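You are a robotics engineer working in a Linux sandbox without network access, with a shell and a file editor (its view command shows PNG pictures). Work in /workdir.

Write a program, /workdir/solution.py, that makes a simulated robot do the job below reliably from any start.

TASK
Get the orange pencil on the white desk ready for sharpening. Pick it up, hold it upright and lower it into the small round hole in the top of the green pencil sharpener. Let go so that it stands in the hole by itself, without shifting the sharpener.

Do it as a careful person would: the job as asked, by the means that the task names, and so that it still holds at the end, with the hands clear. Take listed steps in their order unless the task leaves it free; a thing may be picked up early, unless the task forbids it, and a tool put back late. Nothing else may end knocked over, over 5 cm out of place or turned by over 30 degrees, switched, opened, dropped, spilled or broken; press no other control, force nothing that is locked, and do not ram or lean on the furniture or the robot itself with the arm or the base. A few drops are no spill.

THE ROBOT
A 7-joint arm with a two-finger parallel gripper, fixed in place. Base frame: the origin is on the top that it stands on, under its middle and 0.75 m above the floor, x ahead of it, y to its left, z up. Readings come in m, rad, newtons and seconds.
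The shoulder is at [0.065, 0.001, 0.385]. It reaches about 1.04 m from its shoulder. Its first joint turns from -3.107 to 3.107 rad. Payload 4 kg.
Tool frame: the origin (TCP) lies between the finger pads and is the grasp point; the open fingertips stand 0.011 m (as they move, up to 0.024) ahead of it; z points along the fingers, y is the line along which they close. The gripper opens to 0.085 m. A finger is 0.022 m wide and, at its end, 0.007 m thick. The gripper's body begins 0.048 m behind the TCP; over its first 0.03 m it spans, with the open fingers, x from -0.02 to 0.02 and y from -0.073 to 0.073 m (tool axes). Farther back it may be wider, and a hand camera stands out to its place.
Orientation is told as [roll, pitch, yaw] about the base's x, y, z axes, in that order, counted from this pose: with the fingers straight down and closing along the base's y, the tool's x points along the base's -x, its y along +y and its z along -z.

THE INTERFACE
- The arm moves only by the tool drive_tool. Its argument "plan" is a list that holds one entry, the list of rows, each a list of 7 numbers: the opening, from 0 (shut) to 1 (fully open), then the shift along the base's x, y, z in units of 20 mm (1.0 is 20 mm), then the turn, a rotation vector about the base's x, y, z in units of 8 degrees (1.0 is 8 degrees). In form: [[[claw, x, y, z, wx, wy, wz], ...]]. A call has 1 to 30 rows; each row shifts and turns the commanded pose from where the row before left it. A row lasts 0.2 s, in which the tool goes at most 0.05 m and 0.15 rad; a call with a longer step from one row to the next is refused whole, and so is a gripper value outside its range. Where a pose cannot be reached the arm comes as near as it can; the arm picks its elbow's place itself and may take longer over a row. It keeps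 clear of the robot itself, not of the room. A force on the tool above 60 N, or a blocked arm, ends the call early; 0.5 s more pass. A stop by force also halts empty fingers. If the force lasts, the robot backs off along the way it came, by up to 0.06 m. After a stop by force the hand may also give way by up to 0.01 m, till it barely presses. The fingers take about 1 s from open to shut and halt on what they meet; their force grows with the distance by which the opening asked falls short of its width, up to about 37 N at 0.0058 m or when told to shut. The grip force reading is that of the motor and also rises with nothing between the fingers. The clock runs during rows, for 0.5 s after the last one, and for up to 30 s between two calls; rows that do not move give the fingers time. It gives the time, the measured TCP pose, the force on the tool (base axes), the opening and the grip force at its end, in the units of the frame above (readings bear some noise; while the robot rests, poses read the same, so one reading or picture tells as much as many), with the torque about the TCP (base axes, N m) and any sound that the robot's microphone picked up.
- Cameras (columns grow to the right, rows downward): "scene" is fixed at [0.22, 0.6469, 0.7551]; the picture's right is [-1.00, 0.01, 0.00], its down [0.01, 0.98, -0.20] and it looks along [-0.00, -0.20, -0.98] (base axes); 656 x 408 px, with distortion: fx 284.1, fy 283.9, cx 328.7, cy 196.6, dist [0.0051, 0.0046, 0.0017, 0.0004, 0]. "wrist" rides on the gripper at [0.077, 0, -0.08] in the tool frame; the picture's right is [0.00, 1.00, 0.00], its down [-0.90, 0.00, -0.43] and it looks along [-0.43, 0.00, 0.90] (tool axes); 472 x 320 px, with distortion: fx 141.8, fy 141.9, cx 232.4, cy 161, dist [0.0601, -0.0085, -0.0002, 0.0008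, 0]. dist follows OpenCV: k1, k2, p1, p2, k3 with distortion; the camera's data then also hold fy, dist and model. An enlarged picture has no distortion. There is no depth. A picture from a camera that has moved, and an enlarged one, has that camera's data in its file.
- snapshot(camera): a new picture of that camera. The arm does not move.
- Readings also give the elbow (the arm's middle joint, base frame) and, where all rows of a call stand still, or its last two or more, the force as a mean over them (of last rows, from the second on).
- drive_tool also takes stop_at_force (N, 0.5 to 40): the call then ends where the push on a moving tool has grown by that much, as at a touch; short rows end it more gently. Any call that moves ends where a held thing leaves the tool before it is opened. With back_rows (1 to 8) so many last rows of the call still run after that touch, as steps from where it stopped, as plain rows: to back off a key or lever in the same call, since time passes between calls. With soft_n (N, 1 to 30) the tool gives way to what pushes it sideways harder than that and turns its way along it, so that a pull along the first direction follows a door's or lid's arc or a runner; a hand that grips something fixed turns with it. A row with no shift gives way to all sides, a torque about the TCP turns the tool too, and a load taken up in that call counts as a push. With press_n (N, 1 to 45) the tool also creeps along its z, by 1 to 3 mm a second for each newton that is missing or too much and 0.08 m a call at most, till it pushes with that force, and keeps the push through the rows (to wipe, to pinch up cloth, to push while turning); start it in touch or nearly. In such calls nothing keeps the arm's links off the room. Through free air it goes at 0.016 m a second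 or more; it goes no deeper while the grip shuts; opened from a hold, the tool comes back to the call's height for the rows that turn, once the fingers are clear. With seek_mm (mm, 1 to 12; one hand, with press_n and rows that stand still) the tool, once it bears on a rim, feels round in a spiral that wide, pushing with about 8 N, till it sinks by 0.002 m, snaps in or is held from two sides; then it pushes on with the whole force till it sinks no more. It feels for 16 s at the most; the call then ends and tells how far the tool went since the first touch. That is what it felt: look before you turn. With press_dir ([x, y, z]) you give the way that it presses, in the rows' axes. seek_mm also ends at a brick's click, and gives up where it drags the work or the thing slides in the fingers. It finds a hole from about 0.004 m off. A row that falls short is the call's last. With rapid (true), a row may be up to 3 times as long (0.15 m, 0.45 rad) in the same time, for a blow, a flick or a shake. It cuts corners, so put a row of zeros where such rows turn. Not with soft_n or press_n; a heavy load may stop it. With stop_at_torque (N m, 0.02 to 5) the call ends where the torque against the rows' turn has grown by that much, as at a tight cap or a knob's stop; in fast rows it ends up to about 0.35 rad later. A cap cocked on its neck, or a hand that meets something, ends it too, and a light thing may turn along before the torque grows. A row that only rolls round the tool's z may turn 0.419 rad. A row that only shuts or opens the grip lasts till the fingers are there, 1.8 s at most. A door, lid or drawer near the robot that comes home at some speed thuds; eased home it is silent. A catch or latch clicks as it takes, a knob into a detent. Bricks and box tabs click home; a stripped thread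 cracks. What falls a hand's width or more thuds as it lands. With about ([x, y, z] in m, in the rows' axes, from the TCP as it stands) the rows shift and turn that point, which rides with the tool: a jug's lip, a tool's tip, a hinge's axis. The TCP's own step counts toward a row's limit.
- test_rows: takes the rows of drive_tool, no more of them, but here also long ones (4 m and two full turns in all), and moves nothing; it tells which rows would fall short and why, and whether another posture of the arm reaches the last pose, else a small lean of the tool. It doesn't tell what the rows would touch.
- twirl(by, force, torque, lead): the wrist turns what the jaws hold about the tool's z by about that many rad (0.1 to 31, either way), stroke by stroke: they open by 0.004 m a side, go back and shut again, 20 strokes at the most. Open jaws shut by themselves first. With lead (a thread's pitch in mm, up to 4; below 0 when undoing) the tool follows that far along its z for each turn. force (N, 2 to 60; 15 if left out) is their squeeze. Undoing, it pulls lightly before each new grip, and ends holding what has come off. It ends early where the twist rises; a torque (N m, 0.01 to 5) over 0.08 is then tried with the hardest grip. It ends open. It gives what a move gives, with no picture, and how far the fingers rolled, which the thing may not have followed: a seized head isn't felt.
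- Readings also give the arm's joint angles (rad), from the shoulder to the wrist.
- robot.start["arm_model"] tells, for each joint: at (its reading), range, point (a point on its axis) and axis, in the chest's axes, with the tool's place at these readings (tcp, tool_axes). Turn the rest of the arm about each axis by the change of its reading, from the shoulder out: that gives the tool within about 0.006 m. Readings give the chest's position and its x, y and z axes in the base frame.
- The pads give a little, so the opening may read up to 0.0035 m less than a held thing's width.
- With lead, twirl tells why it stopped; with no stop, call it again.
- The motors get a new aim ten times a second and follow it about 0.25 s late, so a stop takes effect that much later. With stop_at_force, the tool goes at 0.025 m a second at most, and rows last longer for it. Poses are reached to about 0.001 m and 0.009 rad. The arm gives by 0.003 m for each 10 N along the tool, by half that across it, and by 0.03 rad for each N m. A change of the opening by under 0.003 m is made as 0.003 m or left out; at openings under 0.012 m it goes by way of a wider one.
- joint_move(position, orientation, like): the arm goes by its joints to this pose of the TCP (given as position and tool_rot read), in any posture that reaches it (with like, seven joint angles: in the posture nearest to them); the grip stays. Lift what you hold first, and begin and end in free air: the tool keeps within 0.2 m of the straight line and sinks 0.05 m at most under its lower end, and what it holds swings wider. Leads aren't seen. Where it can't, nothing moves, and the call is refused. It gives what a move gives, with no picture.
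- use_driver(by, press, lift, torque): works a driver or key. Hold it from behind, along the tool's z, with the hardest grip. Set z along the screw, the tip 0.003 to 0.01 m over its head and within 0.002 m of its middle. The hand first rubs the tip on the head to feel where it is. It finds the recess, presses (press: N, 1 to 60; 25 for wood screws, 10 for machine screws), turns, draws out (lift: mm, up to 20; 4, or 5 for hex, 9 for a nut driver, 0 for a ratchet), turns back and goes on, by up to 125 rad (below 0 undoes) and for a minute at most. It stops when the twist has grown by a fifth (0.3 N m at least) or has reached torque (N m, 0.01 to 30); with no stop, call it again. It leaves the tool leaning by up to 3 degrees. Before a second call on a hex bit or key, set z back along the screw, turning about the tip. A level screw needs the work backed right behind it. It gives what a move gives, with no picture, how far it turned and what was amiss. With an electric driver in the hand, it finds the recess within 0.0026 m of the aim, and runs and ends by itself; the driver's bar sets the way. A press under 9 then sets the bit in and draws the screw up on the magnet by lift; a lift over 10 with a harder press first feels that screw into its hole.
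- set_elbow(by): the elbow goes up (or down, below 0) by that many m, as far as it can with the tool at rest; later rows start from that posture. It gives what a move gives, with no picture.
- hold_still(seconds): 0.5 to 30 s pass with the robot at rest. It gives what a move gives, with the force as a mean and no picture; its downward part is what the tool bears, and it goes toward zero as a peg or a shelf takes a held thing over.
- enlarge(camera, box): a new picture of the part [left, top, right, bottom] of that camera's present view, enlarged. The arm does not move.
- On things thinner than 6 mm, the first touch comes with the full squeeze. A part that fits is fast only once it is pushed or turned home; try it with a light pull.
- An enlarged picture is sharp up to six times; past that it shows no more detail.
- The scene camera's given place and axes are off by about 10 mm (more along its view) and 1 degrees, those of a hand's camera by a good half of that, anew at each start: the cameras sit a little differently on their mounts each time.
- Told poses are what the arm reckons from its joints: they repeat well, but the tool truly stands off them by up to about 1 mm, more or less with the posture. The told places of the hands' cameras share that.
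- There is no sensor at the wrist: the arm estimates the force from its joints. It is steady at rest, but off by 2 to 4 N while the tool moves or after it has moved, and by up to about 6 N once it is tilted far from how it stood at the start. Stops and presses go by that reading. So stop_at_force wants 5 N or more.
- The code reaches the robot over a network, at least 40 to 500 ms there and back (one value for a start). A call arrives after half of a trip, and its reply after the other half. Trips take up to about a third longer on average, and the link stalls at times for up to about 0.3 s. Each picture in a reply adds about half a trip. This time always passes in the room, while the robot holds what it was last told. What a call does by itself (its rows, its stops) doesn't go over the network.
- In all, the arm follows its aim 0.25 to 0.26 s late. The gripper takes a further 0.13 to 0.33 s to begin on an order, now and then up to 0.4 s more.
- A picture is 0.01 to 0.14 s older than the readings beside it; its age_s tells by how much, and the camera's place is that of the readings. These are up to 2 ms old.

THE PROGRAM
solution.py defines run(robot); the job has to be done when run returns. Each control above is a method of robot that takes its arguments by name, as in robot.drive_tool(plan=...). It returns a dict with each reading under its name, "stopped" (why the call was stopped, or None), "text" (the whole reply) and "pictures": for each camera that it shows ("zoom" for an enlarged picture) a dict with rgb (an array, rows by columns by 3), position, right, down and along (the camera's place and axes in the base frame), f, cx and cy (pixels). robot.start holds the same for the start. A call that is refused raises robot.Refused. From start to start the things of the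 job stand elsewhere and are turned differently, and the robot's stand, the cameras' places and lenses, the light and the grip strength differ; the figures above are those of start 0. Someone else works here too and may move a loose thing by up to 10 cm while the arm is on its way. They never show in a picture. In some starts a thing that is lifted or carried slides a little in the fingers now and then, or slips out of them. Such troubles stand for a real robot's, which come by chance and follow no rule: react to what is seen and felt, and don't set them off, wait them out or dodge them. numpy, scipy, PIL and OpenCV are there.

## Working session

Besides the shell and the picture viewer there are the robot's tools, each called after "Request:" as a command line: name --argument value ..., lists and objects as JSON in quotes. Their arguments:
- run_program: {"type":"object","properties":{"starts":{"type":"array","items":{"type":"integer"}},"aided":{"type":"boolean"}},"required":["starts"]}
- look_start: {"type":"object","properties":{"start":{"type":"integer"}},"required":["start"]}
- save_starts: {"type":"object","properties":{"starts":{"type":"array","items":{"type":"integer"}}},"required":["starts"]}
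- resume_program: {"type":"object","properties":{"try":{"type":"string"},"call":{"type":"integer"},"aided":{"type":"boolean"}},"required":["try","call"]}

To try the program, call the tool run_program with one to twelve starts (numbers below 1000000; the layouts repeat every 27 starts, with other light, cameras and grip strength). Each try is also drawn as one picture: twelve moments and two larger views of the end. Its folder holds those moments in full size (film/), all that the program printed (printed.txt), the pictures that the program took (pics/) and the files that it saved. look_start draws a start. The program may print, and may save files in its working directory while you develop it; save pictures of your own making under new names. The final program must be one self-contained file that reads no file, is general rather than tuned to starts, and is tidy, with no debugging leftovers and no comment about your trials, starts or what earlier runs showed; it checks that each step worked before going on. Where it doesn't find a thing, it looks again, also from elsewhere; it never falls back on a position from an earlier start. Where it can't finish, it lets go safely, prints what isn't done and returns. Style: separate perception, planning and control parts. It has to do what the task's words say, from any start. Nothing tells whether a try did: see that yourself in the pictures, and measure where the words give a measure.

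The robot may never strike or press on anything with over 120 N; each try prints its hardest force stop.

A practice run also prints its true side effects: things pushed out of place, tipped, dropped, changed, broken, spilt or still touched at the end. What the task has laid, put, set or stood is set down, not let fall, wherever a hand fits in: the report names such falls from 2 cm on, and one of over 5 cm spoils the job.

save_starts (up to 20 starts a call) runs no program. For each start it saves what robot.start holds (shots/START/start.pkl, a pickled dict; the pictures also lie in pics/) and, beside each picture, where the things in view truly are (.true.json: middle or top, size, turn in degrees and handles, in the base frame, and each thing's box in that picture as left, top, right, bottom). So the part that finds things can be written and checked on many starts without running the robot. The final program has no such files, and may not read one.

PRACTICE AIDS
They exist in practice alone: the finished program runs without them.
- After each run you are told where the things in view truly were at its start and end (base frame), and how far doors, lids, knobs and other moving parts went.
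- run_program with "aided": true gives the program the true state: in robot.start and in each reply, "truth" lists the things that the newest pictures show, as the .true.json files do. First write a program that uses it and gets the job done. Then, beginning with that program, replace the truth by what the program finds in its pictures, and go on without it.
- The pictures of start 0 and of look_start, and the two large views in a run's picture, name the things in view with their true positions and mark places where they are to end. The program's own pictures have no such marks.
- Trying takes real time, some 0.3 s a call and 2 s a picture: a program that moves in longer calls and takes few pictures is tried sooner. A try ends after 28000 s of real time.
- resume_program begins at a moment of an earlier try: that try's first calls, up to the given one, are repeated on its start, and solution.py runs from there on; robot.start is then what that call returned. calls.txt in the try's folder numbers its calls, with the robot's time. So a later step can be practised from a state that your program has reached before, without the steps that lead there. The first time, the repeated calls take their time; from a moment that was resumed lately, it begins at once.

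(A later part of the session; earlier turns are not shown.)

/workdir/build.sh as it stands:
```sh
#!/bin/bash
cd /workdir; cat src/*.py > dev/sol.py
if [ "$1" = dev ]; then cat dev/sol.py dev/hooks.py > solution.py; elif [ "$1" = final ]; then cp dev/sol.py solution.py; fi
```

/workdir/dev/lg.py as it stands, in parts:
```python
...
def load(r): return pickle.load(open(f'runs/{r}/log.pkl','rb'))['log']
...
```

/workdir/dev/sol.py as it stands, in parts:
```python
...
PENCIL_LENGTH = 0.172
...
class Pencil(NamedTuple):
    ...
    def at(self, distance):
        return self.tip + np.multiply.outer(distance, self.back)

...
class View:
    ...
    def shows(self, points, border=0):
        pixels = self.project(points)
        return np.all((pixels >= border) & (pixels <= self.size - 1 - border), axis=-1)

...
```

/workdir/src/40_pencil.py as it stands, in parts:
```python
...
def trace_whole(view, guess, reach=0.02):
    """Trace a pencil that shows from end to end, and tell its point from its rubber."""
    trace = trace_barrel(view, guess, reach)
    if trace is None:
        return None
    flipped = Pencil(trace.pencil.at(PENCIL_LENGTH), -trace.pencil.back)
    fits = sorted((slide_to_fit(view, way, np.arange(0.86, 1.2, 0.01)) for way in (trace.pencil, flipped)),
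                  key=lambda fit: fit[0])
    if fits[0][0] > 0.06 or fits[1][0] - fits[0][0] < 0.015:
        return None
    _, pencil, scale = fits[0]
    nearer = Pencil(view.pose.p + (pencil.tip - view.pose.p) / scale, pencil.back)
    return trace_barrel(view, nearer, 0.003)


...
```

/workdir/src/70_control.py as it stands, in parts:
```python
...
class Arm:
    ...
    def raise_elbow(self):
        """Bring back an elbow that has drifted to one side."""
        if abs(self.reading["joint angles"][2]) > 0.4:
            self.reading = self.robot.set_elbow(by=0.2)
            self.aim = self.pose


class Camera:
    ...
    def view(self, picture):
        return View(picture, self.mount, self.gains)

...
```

View /workdir/dev/o.png

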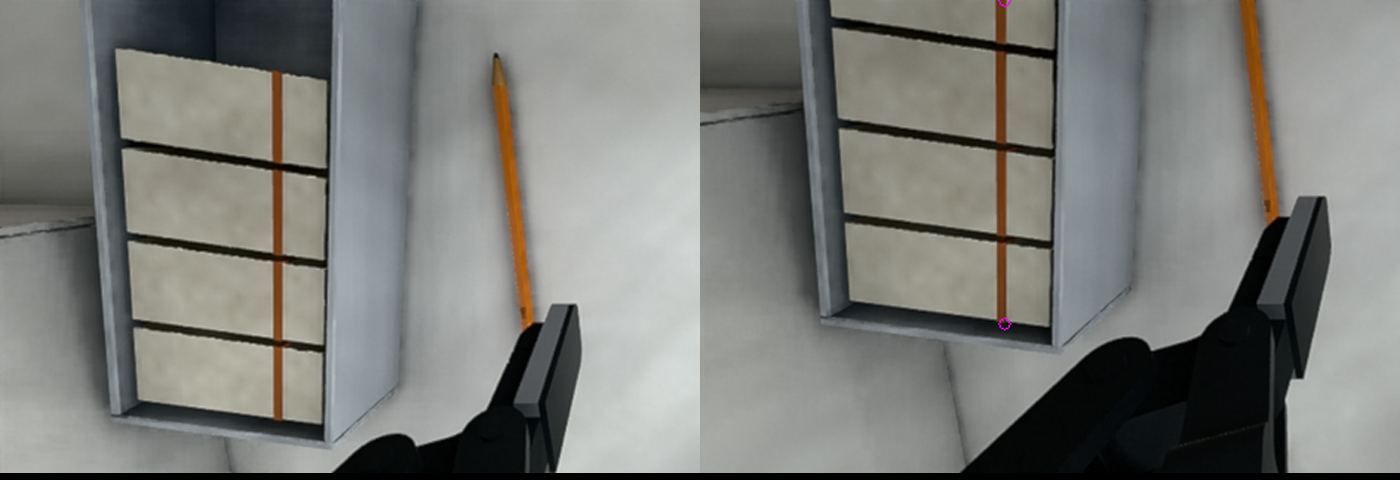

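```bash
cd /workdir && python - <<'E'
p='src/40_pencil.py'; s=open(p).read()
s=s.replace("""    if fits[0][0] > 0.06 or fits[1][0] - fits[0][0] < 0.015:
        return None
    _, pencil, scale = fits[0]
""","""    (misfit, pencil, scale), (other_misfit, _, _) = fits
    in_view = view.shows(pencil.at(np.array([0.0, scale * PENCIL_LENGTH]))).all()
    if not in_view or misfit > 0.04 or other_misfit - misfit < 0.025:
        return None
""")
open(p,'w').write(s)
p='src/70_control.py'; s=open(p).read()
s=s.replace("""        if abs(self.reading["joint angles"][2]) > 0.4:
""","""        _, shoulder_bend, upper_arm_roll, *_ = self.reading["joint angles"]
        if abs(upper_arm_roll) > 0.4 and shoulder_bend > 0.3:
""")
open(p,'w').write(s)
E
./build.sh dev; grep -h "rows -1" runs/007_start*/printed.txt | cut -c1-190 | awk '{print}' | head -40
```

```text
  #15 ['calibrate'] rows -1 t 14.9 p [185.7 279.2 214.3] F [-0.4, 1.1, 0.2] w 0.0853/0 q [1.57, 0.34, 0.53, 2.25, -0.3, 0.62, -0.35] model [2.24, 0.59, -0.7]  
  #22 ['calibrate'] rows -1 t 21.1 p [273.9 189.5 222.8] F [-1.0, -0.2, 0.5] w 0.0853/0 q [1.14, 0.27, 0.51, 2.3, -0.23, 0.61, 0.37] model [2.3, 0.59, 0.09]  
  #57 ['approach'] rows -1 t 52.9 p [318.3 634.  127.8] F [-0.2, -0.8, -0.6] w 0.0284/0 q [1.53, 1.27, 0.41, 0.71, 0.13, 1.26, -1.74] model [0.72, 1.31, -1.91]  
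  #68 ['line_up'] rows -1 t 65.2 p [319.3 633.9  57. ] F [-0.4, -0.4, 0.7] w 0.0076/37 q [1.48, 1.37, 0.25, 0.69, 0.29, 1.19, -1.85] model [0.7, 1.22, -1.96]  
  #3 ['calibrate'] rows -1 t 2.7 p [424.  152.9 376. ] F [0.4, -0.3, -1.1] w 0.0853/0 q [-0.13, 0.31, -0.69, 1.67, 0.21, 1.24, 2.53] model [1.68, 1.22, 2.73]  
  #7 ['calibrate'] rows -1 t 8.1 p [292.  393.3 361.4] F [1.1, 1.6, -0.9] w 0.0853/0 q [0.75, 0.43, -0.43, 1.5, 0.18, 1.25, 1.44] model [1.49, 1.25, 1.6]  
  #11 ['calibrate'] rows -1 t 13.6 p [318.1 414.3 212.9] F [0.0, -0.4, -0.8] w 0.0853/0 q [0.92, 0.64, -0.15, 1.64, 0.12, 0.87, 2.31] model [1.62, 0.88, 2.4]  
  #18 ['calibrate'] rows -1 t 25.6 p [220.2 373.9 213. ] F [0.1, 0.9, -0.2] w 0.0853/0 q [1.25, 0.48, 0.12, 1.93, -0.08, 0.73, -0.61] model [1.91, 0.74, -0.7]  
  #31 ['survey'] rows -1 t 42.4 p [202.  414.6 370.1] F [2.1, -0.5, -0.8] w 0.0853/0 q [0.85, 0.09, -0.48, 2.01, 0.25, 0.61, 1.18] model [2.01, 0.6, 1.26]  
  #35 ['survey'] rows -1 t 46.5 p [278.6 436.4 396.6] F [1.5, 0.8, 1.4] w 0.0853/0 q [0.71, 0.17, -0.45, 1.83, 0.14, 0.69, 1.45] model [1.83, 0.68, 1.57]  
  #39 ['survey'] rows -1 t 50.6 p [308.9 361.5 370.3] F [2.3, 0.5, 0.6] w 0.0853/0 q [0.48, 0.09, -0.45, 2.01, -0.07, 0.59, 1.81] model [2.01, 0.6, 1.88]  
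  #43 ['survey'] rows -1 t 54.9 p [231.1 340.  343.1] F [3.0, -1.5, 1.9] w 0.0853/0 q [0.56, -0.01, -0.52, 2.21, -0.03, 0.48, 1.61] model [2.21, 0.48, 1.55]  
  #55 ['approach'] rows -1 t 66.6 p [255.2 388.6 370.1] F [3.0, -1.9, 0.9] w 0.0853/0 q [0.6, 0.09, -0.53, 2.02, 0.09, 0.59, 1.5] model [2.02, 0.59, 1.57]  
  #63 ['approach'] rows -1 t 80.9 p [420.6 424.9 126.4] F [0.0, -1.5, 0.4] w 0.0281/0 q [1.18, 0.94, 0.31, 1.39, 0.01, 0.88, -1.75] model [1.36, 0.93, -1.98]  
  #82 ['survey'] rows -1 t 107.8 p [201.9 415.  370. ] F [2.0, -1.7, 0.7] w 0.0400/0 q [0.56, 0.13, -0.81, 2.0, 0.35, 0.62, 1.09] model [2.01, 0.59, 1.26]  
  #86 ['survey'] rows -1 t 113.2 p [278.5 436.3 396.8] F [2.5, -1.8, 0.7] w 0.0400/0 q [0.97, 0.15, -0.15, 1.83, 0.05, 0.69, 1.53] model [1.82, 0.69, 1.56]  
  #111 ['approach'] rows -1 t 143.8 p [484.8 464.2 126.8] F [-0.8, 0.5, 0.8] w 0.0277/0 q [1.04, 1.06, 0.2, 1.08, 0.1, 1.04, -1.71] model [1.05, 1.07, -1.82]  
  #141 ['stands_in_hole'] rows -1 t 189.8 p [326.7 368.5 317. ] F [0.6, 0.6, -0.5] w 0.0601/0 q [0.23, 1.0, -0.29, 1.41, -0.77, 1.65, -0.74] model [1.4, 1.78, -0.63]  
  #15 ['calibrate'] rows -1 t 15.0 p [223.3 380.3 214.3] F [-0.2, 0.2, -3.0] w 0.0852/0 q [1.35, 0.5, 0.26, 1.91, -0.17, 0.76, -0.52] model [1.89, 0.75, -0.7]  
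  #55 ['approach'] rows -1 t 50.8 p [416.3 582.9 126.9] F [-2.3, 1.2, -0.4] w 0.0280/0 q [0.98, 1.35, -0.23, 0.37, 0.2, 1.55, 2.95] model [0.34, 1.57, 2.98]  
  #71 ['survey'] rows -1 t 81.0 p [374.4 546.  129.4] F [0.8, 0.7, -1.3] w 0.0200/0 q [1.22, 1.0, 0.24, 1.17, -0.12, 0.94, -1.12] model [1.15, 0.95, -1.29]  
  #75 ['survey'] rows -1 t 88.3 p [201.1 416.4 369.4] F [-0.1, 0.3, -0.4] w 0.0200/0 q [0.76, 0.11, -0.59, 2.01, 0.28, 0.61, 1.15] model [2.01, 0.6, 1.24]  
  #79 ['survey'] rows -1 t 91.3 p [279.9 438.5 396.6] F [-1.4, 0.0, -1.9] w 0.0200/0 q [0.62, 0.19, -0.57, 1.82, 0.19, 0.7, 1.42] model [1.83, 0.69, 1.58]  
  #83 ['survey'] rows -1 t 94.3 p [309.5 364.  370.6] F [0.7, -0.1, -1.2] w 0.0200/0 q [0.36, 0.11, -0.59, 2.0, -0.04, 0.59, 1.78] model [2.01, 0.6, 1.88]  
  #87 ['survey'] rows -1 t 97.3 p [233.3 342.7 343.3] F [-1.9, 0.7, -2.2] w 0.0200/0 q [0.43, -0.01, -0.64, 2.21, -0.05, 0.47, 1.65] model [2.22, 0.47, 1.58]  
  #99 ['approach'] rows -1 t 105.6 p [255.9 390.2 369.5] F [0.8, 0.3, -1.8] w 0.0200/0 q [0.49, 0.1, -0.66, 2.01, 0.12, 0.59, 1.48] model [2.02, 0.59, 1.58]  
  #136 ['stands_in_hole'] rows -1 t 154.1 p [324.8 363.1 317.8] F [-0.9, 2.1, 1.3] w 0.0600/0 q [0.21, 0.95, -0.25, 1.5, -0.83, 1.6, -0.68] model [1.52, 1.71, -0.58]  
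  #15 ['calibrate'] rows -1 t 17.6 p [223.  315.4 212.9] F [-0.7, -1.4, 0.1] w 0.0851/0 q [1.5, 0.43, 0.54, 2.1, -0.35, 0.69, -0.32] model [2.1, 0.65, -0.69]  
  #22 ['calibrate'] rows -1 t 24.5 p [313.1 223.2 223.1] F [-0.1, -1.7, -0.8] w 0.0851/0 q [1.08, 0.36, 0.46, 2.14, -0.25, 0.68, 0.38] model [2.14, 0.66, 0.09]  
  #56 ['approach'] rows -1 t 58.8 p [361.1 644.9 112.9] F [-0.6, -1.2, -1.0] w 0.0851/0 q [1.22, 1.31, 0.4, 0.52, -0.39, 1.35, -1.99] model [0.54, 1.31, -2.11]  
  #90 ['survey'] rows -1 t 109.1 p [239.2 408.5 370.1] F [-0.3, -1.5, -2.3] w 0.0200/0 q [0.67, 0.12, -0.6, 1.99, 0.29, 0.61, 1.16] model [2.02, 0.59, 1.26]  
  #94 ['survey'] rows -1 t 112.4 p [319.7 424.  396.7] F [-2.9, -1.4, -2.5] w 0.0200/0 q [0.54, 0.21, -0.58, 1.8, 0.22, 0.71, 1.39] model [1.82, 0.69, 1.56]  
  #98 ['survey'] rows -1 t 115.7 p [343.2 347.5 370.5] F [-1.7, -1.3, -1.3] w 0.0200/0 q [0.27, 0.13, -0.62, 1.98, 0.0, 0.6, 1.75] model [2.01, 0.6, 1.88]  
  #102 ['survey'] rows -1 t 119.0 p [264.8 331.7 343.2] F [-1.6, -0.5, -3.8] w 0.0200/0 q [0.33, 0.02, -0.67, 2.19, -0.01, 0.48, 1.61] model [2.21, 0.48, 1.59]  
  #114 ['approach'] rows -1 t 128.1 p [291.6 377.6 369.7] F [-2.6, -0.6, -2.1] w 0.0200/0 q [0.4, 0.12, -0.67, 2.01, 0.14, 0.58, 1.45] model [2.03, 0.57, 1.58]  
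```

Request:
run_program --starts '[8,11,12,15,20,24]' --aided true

```text
start 8: the program ran to its end; ended at 85 s after 96 calls; force stops 0; side effects: none; picture: runs/008_start8/film.png
truly, at the start (base frame, m): pencil middle [0.29, 0.711, 0.004], turned 11.0 degrees; sharpener hole top [0.23, 0.371, 0.085], turned 45.0 degrees; sharpener crank middle [0.188, 0.33, 0.122], turned to 0.0 degrees (shut 0.0, open 360.0); pencil sharpener middle [0.23, 0.371, 0.063], turned -135.0 degrees; shavings drawer middle [0.204, 0.397, 0.028], slid to 0.0 (shut 0.0, open 0.052); banded card bundle middle [0.536, 0.497, 0.025], turned -143.0 degrees; banded card bundle middle [0.512, 0.529, 0.025], turned -143.0 degrees; banded card bundle middle [0.56, 0.465, 0.025], turned -143.0 degrees; banded card bundle middle [0.488, 0.56, 0.025], turned -143.0 degrees; card tray middle [0.537, 0.495, 0.025], turned -143.0 degrees; eraser middle [0.318, 0.601, 0.006], turned -115.0 degrees
truly, at the end (base frame, m): pencil middle [0.229, 0.38, 0.171], turned -85.0 degrees; sharpener hole top [0.23, 0.371, 0.085], turned 45.0 degrees; sharpener crank middle [0.188, 0.33, 0.122], turned to -0.0 degrees (shut 0.0, open 360.0); pencil sharpener middle [0.23, 0.371, 0.063], turned -135.0 degrees; shavings drawer middle [0.204, 0.397, 0.028], slid to 0.0 (shut 0.0, open 0.052); banded card bundle middle [0.56, 0.465, 0.025], turned -143.0 degrees; banded card bundle middle [0.536, 0.497, 0.025], turned -143.0 degrees; banded card bundle middle [0.512, 0.529, 0.025], turned -143.0 degrees; card tray middle [0.537, 0.495, 0.025], turned -143.0 degrees; banded card bundle middle [0.488, 0.56, 0.025], turned -143.0 degrees; eraser middle [0.318, 0.601, 0.006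], turned -115.0 degrees
truly, parts that move: sharpener crank turns from 0 (shut) to 360 (open) degrees: 0 at the start, 0 to 0 on the way, -0 at the end; shavings drawer slides from 0 (shut) to 52 (open) mm: 0 at the start, 0 to 0 on the way, 0 at the end
...................................
................................................................................................................................
................................................................................................................................
................................................................................................................................
................................................................................................................................
................................................................................................................................
................................................................................................................................
................................................................................................................................
................................................................................................................................
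................................................................................................................................
................................................................................................................................
................................................................................................................................
................................................................................................................................
................................................................................................................................
................................................................................................................................
................................................................................................................................
................................................................................................................................
................................................................................................................................
................................................................................................................................
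................................................................................................................................
SUMMARY None

start 11: the program ran to its end; ended at 174 s after 189 calls; force stops 0; side effects: none; picture: runs/008_start11/film.png
truly, at the start (base frame, m): pencil middle [0.307, 0.676, 0.004], turned 154.0 degrees; sharpener hole top [0.194, 0.336, 0.085], turned 45.0 degrees; sharpener crank middle [0.153, 0.294, 0.122], turned to 0.0 degrees (shut 0.0, open 360.0); pencil sharpener middle [0.194, 0.336, 0.063], turned -135.0 degrees; shavings drawer middle [0.169, 0.362, 0.028], slid to 0.0 (shut 0.0, open 0.052); eraser middle [0.283, 0.566, 0.006], turned -115.0 degrees
truly, at the end (base frame, m): pencil middle [0.191, 0.339, 0.171], turned -46.0 degrees; sharpener hole top [0.194, 0.336, 0.085], turned 45.0 degrees; sharpener crank middle [0.153, 0.294, 0.122], turned to -0.0 degrees (shut 0.0, open 360.0); pencil sharpener middle [0.194, 0.336, 0.063], turned -135.0 degrees; shavings drawer middle [0.169, 0.362, 0.028], slid to 0.0 (shut 0.0, open 0.052)
truly, parts that move: sharpener crank turns from 0 (shut) to 360 (open) degrees: 0 at the start, 0 to 0 on the way, -0 at the end; shavings drawer slides from 0 (shut) to 52 (open) mm: 0 at the start, 0 to 0 on the way, 0 at the end
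......................................................................................................
................................................................................................................................
................................................................................................................................
................................................................................................................................
................................................................................................................................
................................................................................................................................
................................................................................................................................
................................................................................................................................
................................................................................................................................
................................................................................................................................
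................................................................................................................................
................................................................................................................................
................................................................................................................................
................................................................................................................................
................................................................................................................................
................................................................................................................................
................................................................................................................................
................................................................................................................................
................................................................................................................................
SUMMARY ['the fingers closed on nothing', 'the fingers closed on nothing']

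start 12: the program ran to its end; ended at 51 s after 61 calls; force stops 0; side effects: none; picture: runs/008_start12/film.png
truly, at the start (base frame, m): pencil middle [0.404, 0.591, 0.004], turned -116.0 degrees; sharpener hole top [0.23, 0.371, 0.085], turned 45.0 degrees; sharpener crank middle [0.188, 0.33, 0.122], turned to 0.0 degrees (shut 0.0, open 360.0); pencil sharpener middle [0.23, 0.371, 0.063], turned -135.0 degrees; shavings drawer middle [0.204, 0.397, 0.028], slid to 0.0 (shut 0.0, open 0.052); eraser middle [0.318, 0.601, 0.006], turned -115.0 degrees
truly, at the end (base frame, m): pencil middle [0.404, 0.591, 0.004], turned -116.0 degrees; sharpener hole top [0.23, 0.371, 0.085], turned 45.0 degrees; sharpener crank middle [0.188, 0.33, 0.122], turned to 0.0 degrees (shut 0.0, open 360.0); pencil sharpener middle [0.23, 0.371, 0.063], turned -135.0 degrees; shavings drawer middle [0.204, 0.397, 0.028], slid to 0.0 (shut 0.0, open 0.052); eraser middle [0.318, 0.601, 0.006], turned -115.0 degrees; banded card bundle middle [0.488, 0.561, 0.025], turned -143.0 degrees; banded card bundle middle [0.512, 0.529, 0.025], turned -143.0 degrees; banded card bundle middle [0.536, 0.497, 0.025], turned -143.0 degrees; card tray middle [0.537, 0.495, 0.025], turned -143.0 degrees; banded card bundle middle [0.56, 0.465, 0.025], turned -143.0 degrees
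truly, parts that move: sharpener crank turns from 0 (shut) to 360 (open) degrees: 0 at the start, 0 to 0 on the way, 0 at the end; shavings drawer slides from 0 (shut) to 52 (open) mm: 0 at the start, 0 to 0 on the way, 0 at the end
................................................................................................
................................................................................................................................
................................................................................................................................
................................................................................................................................
................................................................................................................................
................................................................................................................................
................................................................................................................................
................................................................................................................................
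................................................................................................................................
................................................................................................................................
................................................................................................................................
................................................................................................................................
................................................................................................................................
................................................................................................................................
................................................................................................................................
................................................................................................................................
................................................................................................................................
SUMMARY ['the arm fell short of its aim', 'the arm fell short of its aim', 'the arm fell short of its aim', 'the arm fell short of its aim', 'the arm fell short of its aim', 'the arm fell short of its aim', 'the arm fell short of its aim', 'the arm fell short of its aim', 'the arm fell short of its aim', 'the arm fell short of its aim']

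start 15: the program ran to its end; ended at 102 s after 110 calls; force stops 0; side effects: none; picture: runs/008_start15/film.png
truly, at the start (base frame, m): pencil middle [0.298, 0.699, 0.004], turned -45.0 degrees; sharpener hole top [0.23, 0.371, 0.085], turned 45.0 degrees; sharpener crank middle [0.188, 0.33, 0.122], turned to 0.0 degrees (shut 0.0, open 360.0)
truly, at the end (base frame, m): pencil middle [0.237, 0.371, 0.171], turned -178.0 degrees; sharpener hole top [0.23, 0.371, 0.085], turned 45.0 degrees; sharpener crank middle [0.188, 0.33, 0.122], turned to 0.0 degrees (shut 0.0, open 360.0); pencil sharpener middle [0.23, 0.371, 0.063], turned -135.0 degrees; shavings drawer middle [0.204, 0.397, 0.028], slid to 0.0 (shut 0.0, open 0.052); eraser middle [0.318, 0.601, 0.006], turned -115.0 degrees
truly, parts that move: sharpener crank turns from 0 (shut) to 360 (open) degrees: 0 at the start, 0 to 0 on the way, 0 at the end; shavings drawer slides from 0 (shut) to 52 (open) mm: 0 at the start, 0 to 0 on the way, 0 at the end
...................................
................................................................................................................................
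................................................................................................................................
................................................................................................................................
................................................................................................................................
................................................................................................................................
................................................................................................................................
................................................................................................................................
................................................................................................................................
................................................................................................................................
................................................................................................................................
................................................................................................................................
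................................................................................................................................
................................................................................................................................
................................................................................................................................
................................................................................................................................
................................................................................................................................
................................................................................................................................
................................................................................................................................
................................................................................................................................
SUMMARY None

start 20: the program ran to its end; ended at 155 s after 130 calls; force stops 0; side effects: none; picture: runs/008_start20/film.png
truly, at the start (base frame, m): pencil middle [0.44, 0.619, 0.004], turned -128.0 degrees; sharpener hole top [0.265, 0.407, 0.085], turned 45.0 degrees; sharpener crank middle [0.223, 0.365, 0.122], turned to 0.0 degrees (shut 0.0, open 360.0); pencil sharpener middle [0.265, 0.407, 0.063], turned -135.0 degrees; paper floor lamp middle [0.516, -0.12, 0.105], turned -45.0 degrees; banded card bundle middle [0.596, 0.5, 0.025], turned -143.0 degrees; shavings drawer middle [0.239, 0.432, 0.028], slid to 0.0 (shut 0.0, open 0.052); banded card bundle middle [0.571, 0.532, 0.025], turned -143.0 degrees; card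 tray middle [0.573, 0.53, 0.025], turned -143.0 degrees; banded card bundle middle [0.547, 0.564, 0.025], turned -143.0 degrees
truly, at the end (base frame, m): pencil middle [0.254, 0.406, 0.17], turned 1.0 degrees; sharpener hole top [0.265, 0.407, 0.085], turned 45.0 degrees; sharpener crank middle [0.223, 0.365, 0.122], turned to -0.0 degrees (shut 0.0, open 360.0); pencil sharpener middle [0.265, 0.407, 0.063], turned -135.0 degrees; shavings drawer middle [0.239, 0.432, 0.028], slid to 0.0 (shut 0.0, open 0.052); banded card bundle middle [0.596, 0.5, 0.025], turned -143.0 degrees; banded card bundle middle [0.571, 0.532, 0.025], turned -143.0 degrees; banded card bundle middle [0.547, 0.564, 0.025], turned -143.0 degrees; card tray middle [0.573, 0.53, 0.025], turned -143.0 degrees; banded card bundle middle [0.523, 0.596, 0.025], turned -143.0 degrees
truly, parts that move: sharpener crank turns from 0 (shut) to 360 (open) degrees: 0 at the start, 0 to 0 on the way, -0 at the end; shavings drawer slides from 0 (shut) to 52 (open) mm: 0 at the start, 0 to 0 on the way, 0 at the end
.......................................................................................................................
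................................................................................................................................
................................................................................................................................
................................................................................................................................
................................................................................................................................
................................................................................................................................
................................................................................................................................
................................................................................................................................
................................................................................................................................
................................................................................................................................
................................................................................................................................
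................................................................................................................................
................................................................................................................................
................................................................................................................................
................................................................................................................................
................................................................................................................................
................................................................................................................................
................................................................................................................................
................................................................................................................................
SUMMARY ['stopped in row 9: the held thing left the too']

start 24: the program ran to its end; ended at 84 s after 91 calls; force stops 0; side effects: none; picture: runs/008_start24/film.png
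truly, at the start (base frame, m): pencil middle [0.368, 0.653, 0.004], turned -29.0 degrees; sharpener hole top [0.23, 0.371, 0.085], turned 45.0 degrees; sharpener crank middle [0.188, 0.33, 0.122], turned to 0.0 degrees (shut 0.0, open 360.0); pencil sharpener middle [0.23, 0.371, 0.063], turned -135.0 degrees; shavings drawer middle [0.204, 0.397, 0.028], slid to 0.0 (shut 0.0, open 0.052); eraser middle [0.318, 0.601, 0.006], turned -115.0 degrees
truly, at the end (base frame, m): pencil middle [0.239, 0.372, 0.17], turned -169.0 degrees; sharpener hole top [0.23, 0.371, 0.085], turned 45.0 degrees; sharpener crank middle [0.188, 0.33, 0.122], turned to 0.0 degrees (shut 0.0, open 360.0); pencil sharpener middle [0.23, 0.371, 0.063], turned -135.0 degrees; shavings drawer middle [0.204, 0.397, 0.028], slid to 0.0 (shut 0.0, open 0.052); eraser middle [0.318, 0.601, 0.006], turned -115.0 degrees
truly, parts that move: sharpener crank turns from 0 (shut) to 360 (open) degrees: 0 at the start, 0 to 0 on the way, 0 at the end; shavings drawer slides from 0 (shut) to 52 (open) mm: 0 at the start, 0 to 0 on the way, 0 at the end
...................................
................................................................................................................................
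................................................................................................................................
................................................................................................................................
................................................................................................................................
................................................................................................................................
................................................................................................................................
................................................................................................................................
................................................................................................................................
................................................................................................................................
................................................................................................................................
................................................................................................................................
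................................................................................................................................
................................................................................................................................
................................................................................................................................
................................................................................................................................
................................................................................................................................
................................................................................................................................
................................................................................................................................
................................................................................................................................
SUMMARY None
```

```bash
cd /workdir; grep -v '^\.\.\.' runs/008_start12/printed.txt | cut -c1-230 | head -40; for s in 11 20; do echo "== $s"; grep -v '^  #\|^\.\.\.\|check_by\|fit_pencil\|measure_hold' runs/008_start$s/printed.txt | cut -c1-260; done
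```

```text
  #3 ['calibrate'] rows 5 t 2.4 p [243.2 366.4 361.9] F [-0.6, -0.7, -0.1] w 0.0853/0 q [1.12, 0.29, 0.02, 1.67, -0.01, 1.19, 1.63] model [1.67, 1.19, 1.6]  
  #6 ['calibrate'] rows 7 t 5.2 p [282.1 384.1 213.1] F [0.1, 1.7, -2.1] w 0.0853/0 q [0.96, 0.56, -0.12, 1.79, 0.09, 0.8, 2.33] model [1.8, 0.8, 2.41]  
  #9 ['calibrate'] rows 10 t 8.6 p [286.7 376.2 221.7] F [-0.2, 1.1, -1.7] w 0.0853/0 q [1.17, 0.81, 0.19, 1.35, -0.06, 1.41, 1.41] model [1.35, 1.41, 1.29]  
  #12 ['calibrate'] rows 17 t 13.4 p [188.  340.6 214.3] F [1.2, -0.1, -0.7] w 0.0853/0 q [1.72, 0.47, 0.7, 2.08, -0.46, 0.74, -0.21] model [2.06, 0.67, -0.69]  
  #15 ['calibrate'] rows -1 t 15.2 p [188.1 340.7 214.2] F [1.2, 0.0, -0.8] w 0.0853/0 q [1.72, 0.47, 0.7, 2.08, -0.46, 0.74, -0.2] model [2.06, 0.67, -0.69]  
  #16 ['calibrate'] rows 9 t 16.1 p [187.2 340.8 214.3] F [0.8, -1.5, -1.8] w 0.0853/0 q [1.72, 0.47, 0.7, 2.08, -0.45, 0.74, -0.2] model [2.06, 0.67, -0.69]  ["out of reach, approached as far as the arm can: row 1 (row 1: the arm
* TROUBLE in ['calibrate'] the arm fell short of its aim
A step failed: the arm fell short of its aim.
  #17 ['back_off'] rows 2 t 17.2 p [187.2 340.8 214.3] F [0.7, -1.5, -1.8] w 0.0853/0 q [1.72, 0.47, 0.7, 2.08, -0.45, 0.74, -0.2] model [2.06, 0.67, -0.69]  
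  #20 ['find_sharpener'] rows -1 t 19.0 p [187.2 340.8 214.3] F [0.8, -1.5, -1.8] w 0.0853/0 q [1.72, 0.47, 0.7, 2.08, -0.45, 0.74, -0.2] model [2.06, 0.67, -0.69]  
  #21 ['find_sharpener'] rows 19 t 19.9 p [187.2 340.8 214.3] F [0.8, -1.5, -1.9] w 0.0853/0 q [1.72, 0.47, 0.7, 2.08, -0.45, 0.74, -0.2] model [2.06, 0.67, -0.69]  ["out of reach, approached as far as the arm can: row 1 (row 1: t
* TROUBLE in ['find_sharpener'] the arm fell short of its aim
A step failed: the arm fell short of its aim.
  #22 ['back_off'] rows 2 t 21.0 p [187.2 340.8 214.3] F [0.8, -1.5, -1.7] w 0.0853/0 q [1.72, 0.47, 0.7, 2.08, -0.45, 0.74, -0.2] model [2.06, 0.67, -0.69]  
  #25 ['find_sharpener'] rows -1 t 22.8 p [187.2 340.8 214.3] F [0.7, -1.4, -1.8] w 0.0853/0 q [1.72, 0.47, 0.7, 2.08, -0.45, 0.74, -0.2] model [2.06, 0.67, -0.69]  
  #26 ['find_sharpener'] rows 19 t 23.8 p [187.2 340.8 214.3] F [0.8, -1.5, -1.8] w 0.0853/0 q [1.72, 0.47, 0.7, 2.08, -0.45, 0.74, -0.2] model [2.06, 0.67, -0.69]  ["out of reach, approached as far as the arm can: row 1 (row 1: t
* TROUBLE in ['find_sharpener'] the arm fell short of its aim
A step failed: the arm fell short of its aim.
  #27 ['back_off'] rows 2 t 24.9 p [187.2 340.8 214.3] F [0.8, -1.6, -1.8] w 0.0853/0 q [1.72, 0.47, 0.7, 2.08, -0.45, 0.74, -0.2] model [2.06, 0.67, -0.69]  
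  #30 ['find_sharpener'] rows -1 t 26.6 p [187.2 340.8 214.3] F [0.8, -1.4, -1.8] w 0.0853/0 q [1.72, 0.47, 0.7, 2.08, -0.45, 0.74, -0.2] model [2.06, 0.67, -0.69]  
  #31 ['find_sharpener'] rows 19 t 27.6 p [187.2 340.8 214.3] F [0.7, -1.5, -1.8] w 0.0853/0 q [1.72, 0.47, 0.7, 2.08, -0.45, 0.74, -0.2] model [2.06, 0.67, -0.69]  ["out of reach, approached as far as the arm can: row 1 (row 1: t
* TROUBLE in ['find_sharpener'] the arm fell short of its aim
A step failed: the arm fell short of its aim.
  #32 ['back_off'] rows 2 t 28.7 p [187.2 340.8 214.3] F [0.8, -1.5, -1.8] w 0.0853/0 q [1.72, 0.47, 0.7, 2.08, -0.45, 0.74, -0.2] model [2.06, 0.67, -0.69]  
  #35 ['calibrate'] rows -1 t 30.4 p [187.2 340.8 214.3] F [0.8, -1.5, -1.8] w 0.0853/0 q [1.72, 0.47, 0.7, 2.08, -0.45, 0.74, -0.2] model [2.06, 0.67, -0.69]  
  #36 ['calibrate'] rows 18 t 31.4 p [187.2 341.1 215.3] F [-0.7, 0.1, -4.4] w 0.0853/0 q [1.72, 0.47, 0.7, 2.08, -0.45, 0.74, -0.2] model [2.06, 0.67, -0.67]  ["out of reach, approached as far as the arm can: row 1 (row 1: the ar
* TROUBLE in ['calibrate'] the arm fell short of its aim
A step failed: the arm fell short of its aim.
  #37 ['back_off'] rows 2 t 32.5 p [187.2 341.  215.3] F [-0.7, 0.0, -4.2] w 0.0853/0 q [1.72, 0.47, 0.7, 2.08, -0.45, 0.74, -0.2] model [2.06, 0.67, -0.68]  
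  #39 ['find_sharpener'] rows -1 t 33.9 p [187.2 341.  215.3] F [-0.7, 0.0, -4.3] w 0.0853/0 q [1.72, 0.47, 0.7, 2.08, -0.45, 0.74, -0.2] model [2.06, 0.67, -0.68]  
  #40 ['find_sharpener'] rows 19 t 34.9 p [187.2 341.  215.3] F [-0.7, 0.1, -4.3] w 0.0853/0 q [1.72, 0.47, 0.7, 2.08, -0.45, 0.74, -0.2] model [2.06, 0.67, -0.68]  ["out of reach, approached as far as the arm can: row 1 (row 1: t
* TROUBLE in ['find_sharpener'] the arm fell short of its aim
A step failed: the arm fell short of its aim.
  #41 ['back_off'] rows 2 t 36.0 p [187.2 341.  215.3] F [-0.7, 0.1, -4.3] w 0.0853/0 q [1.72, 0.47, 0.7, 2.08, -0.45, 0.74, -0.2] model [2.06, 0.67, -0.68]  
  #44 ['find_sharpener'] rows -1 t 37.8 p [187.2 341.  215.3] F [-0.7, 0.1, -4.3] w 0.0853/0 q [1.72, 0.47, 0.7, 2.08, -0.45, 0.74, -0.2] model [2.06, 0.67, -0.68]  
  #45 ['find_sharpener'] rows 19 t 38.7 p [187.2 341.  215.3] F [-0.8, 0.1, -4.3] w 0.0853/0 q [1.72, 0.47, 0.7, 2.08, -0.45, 0.74, -0.2] model [2.06, 0.67, -0.68]  ["out of reach, approached as far as the arm can: row 1 (row 1: t
* TROUBLE in ['find_sharpener'] the arm fell short of its aim
A step failed: the arm fell short of its aim.
  #46 ['back_off'] rows 2 t 39.8 p [187.2 341.  215.3] F [-0.7, 0.0, -4.3] w 0.0853/0 q [1.72, 0.47, 0.7, 2.08, -0.45, 0.74, -0.2] model [2.06, 0.67, -0.68]  
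  #49 ['find_sharpener'] rows -1 t 41.6 p [187.2 341.  215.3] F [-0.7, -0.1, -4.2] w 0.0853/0 q [1.72, 0.47, 0.7, 2.08, -0.45, 0.74, -0.2] model [2.06, 0.67, -0.68]  
== 11
* calibrate_hand_camera miss 0.28
* calibrate mount [0.1 1.9 3.9 3.5 0.2 2.2] mouth [194.9 335.4 125.3]
* find_pencil tip [226.6 713.6   3.7] mid [304.  676.1   3.7] back [ 899.6 -436.7    0. ]TRUE [0.307, 0.676, 0.004] yaw 154.0 tilt 0 z [0.0, 0.008]
* plan_grasp st 0.060 lean 7 w 0.060 off -0.022 gap 0.0070
* lies_between_fingers True
* approach tip [227.4 714.1   3.7] mid [304.8 676.6   3.7] back [ 899.6 -436.7    0. ]TRUE [0.307, 0.676, 0.004] yaw 154.0 tilt 0 z [0.0, 0.008]
* TROUBLE in ['pick'] the fingers closed on nothing
A step failed: the fingers closed on nothing.
* find_pencil tip [220.1 695.    3.7] mid [299.5 661.7   3.7] back [ 922.3 -386.4    0. ]TRUE [0.302, 0.662, 0.004] yaw 157.0 tilt 68 z [-0.001, 0.009]
* plan_grasp st 0.060 lean 15 w 0.085 off -0.035 gap 0.0157
* lies_between_fingers True
* approach tip [220.5 695.9   3.7] mid [299.9 662.9   3.7] back [ 923.5 -383.5   -0. ]TRUE [0.302, 0.662, 0.004] yaw 157.0 tilt 68 z [-0.001, 0.009]
* TROUBLE in ['pick'] the fingers closed on nothing
A step failed: the fingers closed on nothing.
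* find_pencil tip [207.9 653.1   3.7] mid [292.1 635.7   3.7] back [ 979.3 -202.6   -0. ]TRUE [0.294, 0.636, 0.004] yaw 169.0 tilt 69 z [-0.001, 0.009]
* plan_grasp st 0.080 lean 0 w 0.020 off 0.000 gap 0.0183
* lies_between_fingers True
* approach tip [207.3 652.8   3.7] mid [291.7 636.2   3.7] back [ 981.1 -193.4   -0. ]TRUE [0.294, 0.636, 0.004] yaw 169.0 tilt 69 z [-0.001, 0.009]
* pick held tip [77.4  0.2 21.9] mid [-8.6 -0.2 21.9] back [-1000.     -5.2     0. ] | base tip [209.9 652.5  34. ] mid [294.1 635.2  33.8] back [ 979.6 -200.8   -2. ] | tip-mouth [ 14.9 317.1 -91.4] TRUE [0.294, 0.636, 0.034] yaw 169.0 tilt 68 z [0.029, 0.039
* plan_side az-45 -81 scene az-45 -5
* confirm_mouth mouth [194.9 335.4 125.3] scene True [-0.5  0.6  0.1 -1.1 -3.4 -3.6] TRUE [0.194, 0.336, 0.085]
* stands_in_hole TrueTRUE [0.191, 0.339, 0.171] yaw -46.0 tilt 88 z [0.085, 0.257]
The pencil stands in the sharpener.
SUMMARY ['the fingers closed on nothing', 'the fingers closed on nothing']
== 20
* calibrate_hand_camera miss 0.40
* calibrate mount [ -0.5  -6.7   9.    5.1  -5.4 -11.9] mouth [265.1 406.7 125.5]
* find_pencil tip [386.9 550.6   3.7] mid [440.1 618.1   3.7] back [619.4 785.1   0. ]TRUE [0.44, 0.619, 0.004] yaw -128.0 tilt 0 z [0.0, 0.008]
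* plan_grasp st 0.050 lean 7 w 0.028 off 0.000 gap 0.0184
* lies_between_fingers True
* approach tip [386.5 550.8   3.7] mid [439.9 618.3   3.7] back [620.6 784.1   0. ]TRUE [0.44, 0.619, 0.004] yaw -128.0 tilt 0 z [0.0, 0.008]
* pick held tip [38.   0.7 27.4] mid [-47.4  -1.5  17.4] back [-992.8  -26.  -116.5] | base tip [386.4 552.5  33.7] mid [441.8 618.4  33.5] back [643.4 765.5  -2. ] | tip-mouth [121.4 145.8 -91.8] TRUE [0.441, 0.619, 0.034] yaw -129.0 tilt 3 z [0.03, 0.038]
* TROUBLE in ['lay_down'] stopped in row 9: the held thing left the tool; the commanded pose is now the measured one
A step failed: stopped in row 9: the held thing left the tool; the commanded pose is now the measured one.
* find_pencil tip [321.7 557.8   3.7] mid [403.7 583.6   3.7] back [954.  299.8   0. ]TRUE [0.405, 0.584, 0.004] yaw -162.0 tilt 18 z [-0.001, 0.009]
* plan_grasp st 0.090 lean 7 w 0.020 off 0.000 gap 0.0253
* lies_between_fingers True
* approach tip [321.1 557.8   3.7] mid [403.2 583.7   3.7] back [953.5 301.3   0. ]TRUE [0.405, 0.584, 0.004] yaw -162.0 tilt 18 z [-0.001, 0.009]
* pick held tip [78.1  1.8 32.6] mid [-7.2  0.3 22.1] back [-992.4  -17.5 -121.7] | base tip [321.3 559.3  33.5] mid [403.6 584.3  33.5] back [956.6 291.3   0. ] | tip-mouth [ 56.2 152.6 -92. ] TRUE [0.404, 0.585, 0.034] yaw -163.0 tilt 8 z [0.029, 0.038]
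* plan_side az-45 -81 scene az-45 -12
* confirm_mouth mouth [265.5 407.1 125.1] scene True [  5.1  -2.7  -7.4   0.9   3.9 -10.4] TRUE [0.265, 0.407, 0.085]
* stands_in_hole TrueTRUE [0.254, 0.406, 0.17] yaw 1.0 tilt 84 z [0.084, 0.255]
The pencil stands in the sharpener.
SUMMARY ['stopped in row 9: the held thing left the too']
```

```bash
cd /workdir && grep '#16 ' runs/008_start12/printed.txt; sed -n 10,20p runs/008_start12/calls.txt | cut -c1-300; grep -A22 'approach tip' runs/008_start11/printed.txt | grep '^  #\|TROUBLE' | cut -c1-150 | head -32; python - <<'E'
import pickle
D=pickle.load(open('runs/008_start12/log.pkl','rb')); print(D['start']['text'][:1500]); print(D['start']['arm_model'])
E
```

```text
  #16 ['calibrate'] rows 9 t 16.1 p [187.2 340.8 214.3] F [0.8, -1.5, -1.8] w 0.0853/0 q [1.72, 0.47, 0.7, 2.08, -0.45, 0.74, -0.2] model [2.06, 0.67, -0.69]  ["out of reach, approached as far as the arm can: row 1 (row 1: the arm would meet the robot's body; short by 0.009 m and 0.122 rad)"]
10 8.9 s snapshot
11 9.2 s enlarge
12 13.4 s drive_tool
13 13.7 s snapshot
14 14.0 s enlarge
15 15.2 s set_elbow
16 16.1 s drive_tool
17 17.2 s drive_tool
18 17.5 s snapshot
19 17.8 s enlarge
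20 19.0 s set_elbow
  #58 ['pick'] rows 6 t 46.9 p [264.  672.1  24.8] F [-0.4, -0.9, 0.4] w 0.0604/0 q [1.18, 1.38, -0.14, 0.63, 0.02, 1.12, 1.47] model [0.64, 1.12, 1.5
  #59 ['pick'] rows 3 t 48.1 p [264.  672.   21.4] F [-0.6, -0.3, -0.2] w 0.0604/0 q [1.18, 1.39, -0.14, 0.63, 0.02, 1.11, 1.47] model [0.64, 1.11, 1.
  #60 ['pick'] rows 2 t 49.1 p [263.8 671.   22.4] F [-0.4, 0.3, 0.3] w 0.0604/0 q [1.19, 1.38, -0.14, 0.64, 0.02, 1.1, 1.47] model [0.65, 1.11, 1.51]
  #61 ['pick'] rows 1 t 50.3 p [263.8 670.9  22.3] F [-0.2, -0.1, 0.3] w 0.0532/0 q [1.19, 1.38, -0.14, 0.64, 0.02, 1.11, 1.47] model [0.65, 1.1, 1.51
  #62 ['pick'] rows 2 t 51.3 p [264.4 672.6  24. ] F [0.2, -0.4, -0.4] w 0.0532/0 q [1.18, 1.39, -0.15, 0.62, 0.02, 1.12, 1.48] model [0.63, 1.12, 1.5
  #63 ['pick'] rows 1 t 52.5 p [264.4 672.6  23.9] F [0.6, 0.2, 0.5] w 0.0444/0 q [1.18, 1.4, -0.14, 0.6, 0.02, 1.15, 1.48] model [0.61, 1.15, 1.52]  
  #64 ['pick'] rows 2 t 53.5 p [265.  671.6  26.2] F [0.6, -1.0, -0.2] w 0.0444/0 q [1.18, 1.38, -0.14, 0.64, 0.02, 1.11, 1.47] model [0.65, 1.11, 1.5
  #65 ['pick'] rows 1 t 54.9 p [265.  671.5  26. ] F [0.6, -0.8, -0.3] w 0.0312/0 q [1.18, 1.38, -0.14, 0.64, 0.02, 1.11, 1.47] model [0.65, 1.11, 1.5
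  #66 ['pick'] rows 2 t 55.9 p [264.2 671.6  26. ] F [0.9, 0.2, 0.7] w 0.0312/0 q [1.18, 1.38, -0.15, 0.64, 0.02, 1.11, 1.47] model [0.64, 1.12, 1.52]
  #67 ['pick'] rows 1 t 57.2 p [264.2 671.6  25.9] F [0.8, 0.0, 0.8] w 0.0284/0 q [1.18, 1.38, -0.15, 0.64, 0.02, 1.11, 1.47] model [0.64, 1.12, 1.52]
  #68 ['pick'] rows 1 t 58.8 p [265.  673.9  30.8] F [0.4, -0.1, 6.2] w 0.0000/17 q [1.18, 1.37, -0.14, 0.64, 0.02, 1.12, 1.47] model [0.64, 1.12, 1.5
* TROUBLE in ['pick'] the fingers closed on nothing
  #69 ['back_off'] rows 1 t 60.7 p [265.  673.9  31. ] F [0.3, 0.1, 0.9] w 0.0200/0 q [1.18, 1.37, -0.14, 0.64, 0.02, 1.11, 1.47] model [0.64, 1.12, 1
  #70 ['back_off'] rows 9 t 63.1 p [264.3 671.1 131.6] F [-0.1, -0.3, -0.6] w 0.0200/0 q [1.18, 1.22, -0.16, 0.66, 0.03, 1.25, 1.45] model [0.66, 1.25
  #71 ['survey'] rows 10 t 65.8 p [166.5 430.8 371.9] F [-0.4, 0.5, -0.7] w 0.0200/0 q [1.24, 0.09, -0.14, 2.0, 0.16, 0.6, 1.28] model [2.01, 0.6, 1.2
  #74 ['survey'] rows 4 t 67.5 p [242.7 459.3 398. ] F [0.4, 0.3, -0.7] w 0.0200/0 q [1.08, 0.17, -0.12, 1.81, 0.02, 0.7, 1.57] model [1.82, 0.7, 1.58
  #77 ['survey'] rows 4 t 69.2 p [278.8 387.7 372. ] F [-0.1, -0.1, -1.3] w 0.0200/0 q [0.88, 0.09, -0.11, 2.0, -0.16, 0.61, 1.9] model [2.01, 0.6, 1.
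  #80 ['survey'] rows 4 t 70.9 p [203.4 359.6 345. ] F [0.9, 0.3, -0.9] w 0.0200/0 q [0.98, -0.01, -0.19, 2.2, -0.04, 0.48, 1.62] model [2.21, 0.48, 1
  #83 ['survey'] rows 3 t 72.4 p [222.8 409.9 372. ] F [0.5, -1.0, -1.7] w 0.0200/0 q [0.99, 0.08, -0.2, 2.01, 0.01, 0.59, 1.57] model [2.02, 0.59, 1.
  #105 ['pick'] rows 6 t 88.6 p [255.4 642.8  18.9] F [-0.3, -0.7, -0.4] w 0.0848/0 q [1.08, 1.33, -0.21, 0.84, -0.07, 0.99, 1.66] model [0.85, 1.0, 1
  #106 ['pick'] rows 4 t 90.0 p [255.  644.5  14.7] F [-0.6, 0.0, 0.7] w 0.0848/0 q [1.09, 1.34, -0.21, 0.83, -0.07, 0.99, 1.66] model [0.84, 1.0, 1.7
  #107 ['pick'] rows 2 t 91.0 p [256.  644.4  15.4] F [0.7, -0.3, 0.5] w 0.0848/0 q [1.08, 1.34, -0.21, 0.81, -0.08, 1.02, 1.65] model [0.82, 1.02, 1.
  #108 ['pick'] rows 1 t 92.3 p [255.8 644.2  15.1] F [1.1, -0.3, 0.1] w 0.0808/0 q [1.08, 1.34, -0.21, 0.81, -0.08, 1.01, 1.65] model [0.82, 1.02, 1.
  #109 ['pick'] rows 2 t 93.3 p [257.1 643.2  18. ] F [0.3, -0.5, 0.5] w 0.0808/0 q [1.08, 1.33, -0.21, 0.84, -0.07, 0.99, 1.66] model [0.85, 1.0, 1.7
  #110 ['pick'] rows 1 t 94.3 p [256.8 643.1  17.6] F [0.4, -0.9, 0.4] w 0.0760/0 q [1.08, 1.33, -0.21, 0.84, -0.07, 0.99, 1.66] model [0.85, 1.0, 1.7
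  #111 ['pick'] rows 2 t 95.3 p [256.8 643.2  19.6] F [0.1, -0.9, -0.3] w 0.0760/0 q [1.08, 1.32, -0.21, 0.84, -0.07, 0.99, 1.66] model [0.85, 1.0, 1.
  #112 ['pick'] rows 1 t 96.3 p [256.8 643.1  19.4] F [0.4, -1.1, -0.3] w 0.0708/0 q [1.08, 1.32, -0.21, 0.84, -0.07, 0.99, 1.66] model [0.85, 1.0, 1.
  #113 ['pick'] rows 2 t 97.3 p [256.8 643.8  20.7] F [-0.7, -0.4, 0.4] w 0.0708/0 q [1.08, 1.33, -0.21, 0.82, -0.07, 1.01, 1.66] model [0.84, 1.02, 1
  #114 ['pick'] rows 1 t 98.5 p [257.4 644.   20.8] F [0.2, -0.3, 0.5] w 0.0648/0 q [1.08, 1.33, -0.21, 0.82, -0.07, 1.01, 1.66] model [0.83, 1.02, 1.
  #115 ['pick'] rows 2 t 99.5 p [257.  642.9  22.6] F [0.2, -1.0, -0.5] w 0.0648/0 q [1.08, 1.32, -0.21, 0.83, -0.07, 1.01, 1.66] model [0.84, 1.02, 1
  #116 ['pick'] rows 1 t 100.5 p [257.  642.9  22.6] F [0.3, -1.1, -0.5] w 0.0580/0 q [1.08, 1.32, -0.21, 0.83, -0.07, 1.01, 1.66] model [0.84, 1.02, 
  #117 ['pick'] rows 2 t 101.5 p [258.  643.3  23.6] F [0.1, -0.6, 0.6] w 0.0580/0 q [1.08, 1.32, -0.2, 0.83, -0.07, 1.01, 1.65] model [0.84, 1.02, 1.
time: 0.0
position: [0.1885, 0.4019, 0.3847]
tool_rot: [0.0, 0.0, 0.0]
force: [0.0, 0.0, 0.0]
torque: [0.0, 0.0, 0.0]
grip_width: 0.0853
finger_force: 0.0
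joint angles: [1.204, 0.297, -0.073, 1.578, 0.023, 1.269, 1.861]
elbow: [0.1088, 0.1119, 0.7869]
chest position: [-0.0, -0.0001, 0.3848]
chest axes: [[1.0, 0.0002, 0.0], [-0.0002, 1.0, 0.0], [0.0, 0.0, 1.0]]
{'at': [1.20358, 0.29618, -0.07313, 1.57708, 0.02234, 1.26903, 1.86104], 'range': [[-3.05433, 3.05433], [-2.19911, 2.19911], [-3.05433, 3.05433], [0.03491, 2.53073], [-3.05433, 3.05433], [-2.04204, 2.04204], [-3.05433, 3.05433]], 'point': [[0.06, 0.0, -0.1283], [0.065, -0.0019, 0.0], [0.093, 0.0531, 0.2013], [0.109, 0.1123, 0.4026], [0.1599, 0.3048, 0.3408], [0.1887, 0.4018, 0.3093], [0.1885, 0.4018, 0.1419]], 'axis': [[0.0, 0.0, 1.0], [-0.9334, 0.3589, 0.0], [-0.1048, -0.2724, -0.9565], [-0.956, 0.2927, 0.0213], [-0.2735, -0.9148, 0.2971], [-0.9581, 0.2864, -0.0001], [-0.0001, -0.0001, 1.0]], 'slides': [False, False, False, False, False, False, False], 'tcp': [0.1885, 0.4018, -0.0002], 'tool_axes': [[-1.0, 0.0003, -0.0001], [0.0003, 1.0, 0.0001], [0.0001, 0.0001, -1.0]]}
```

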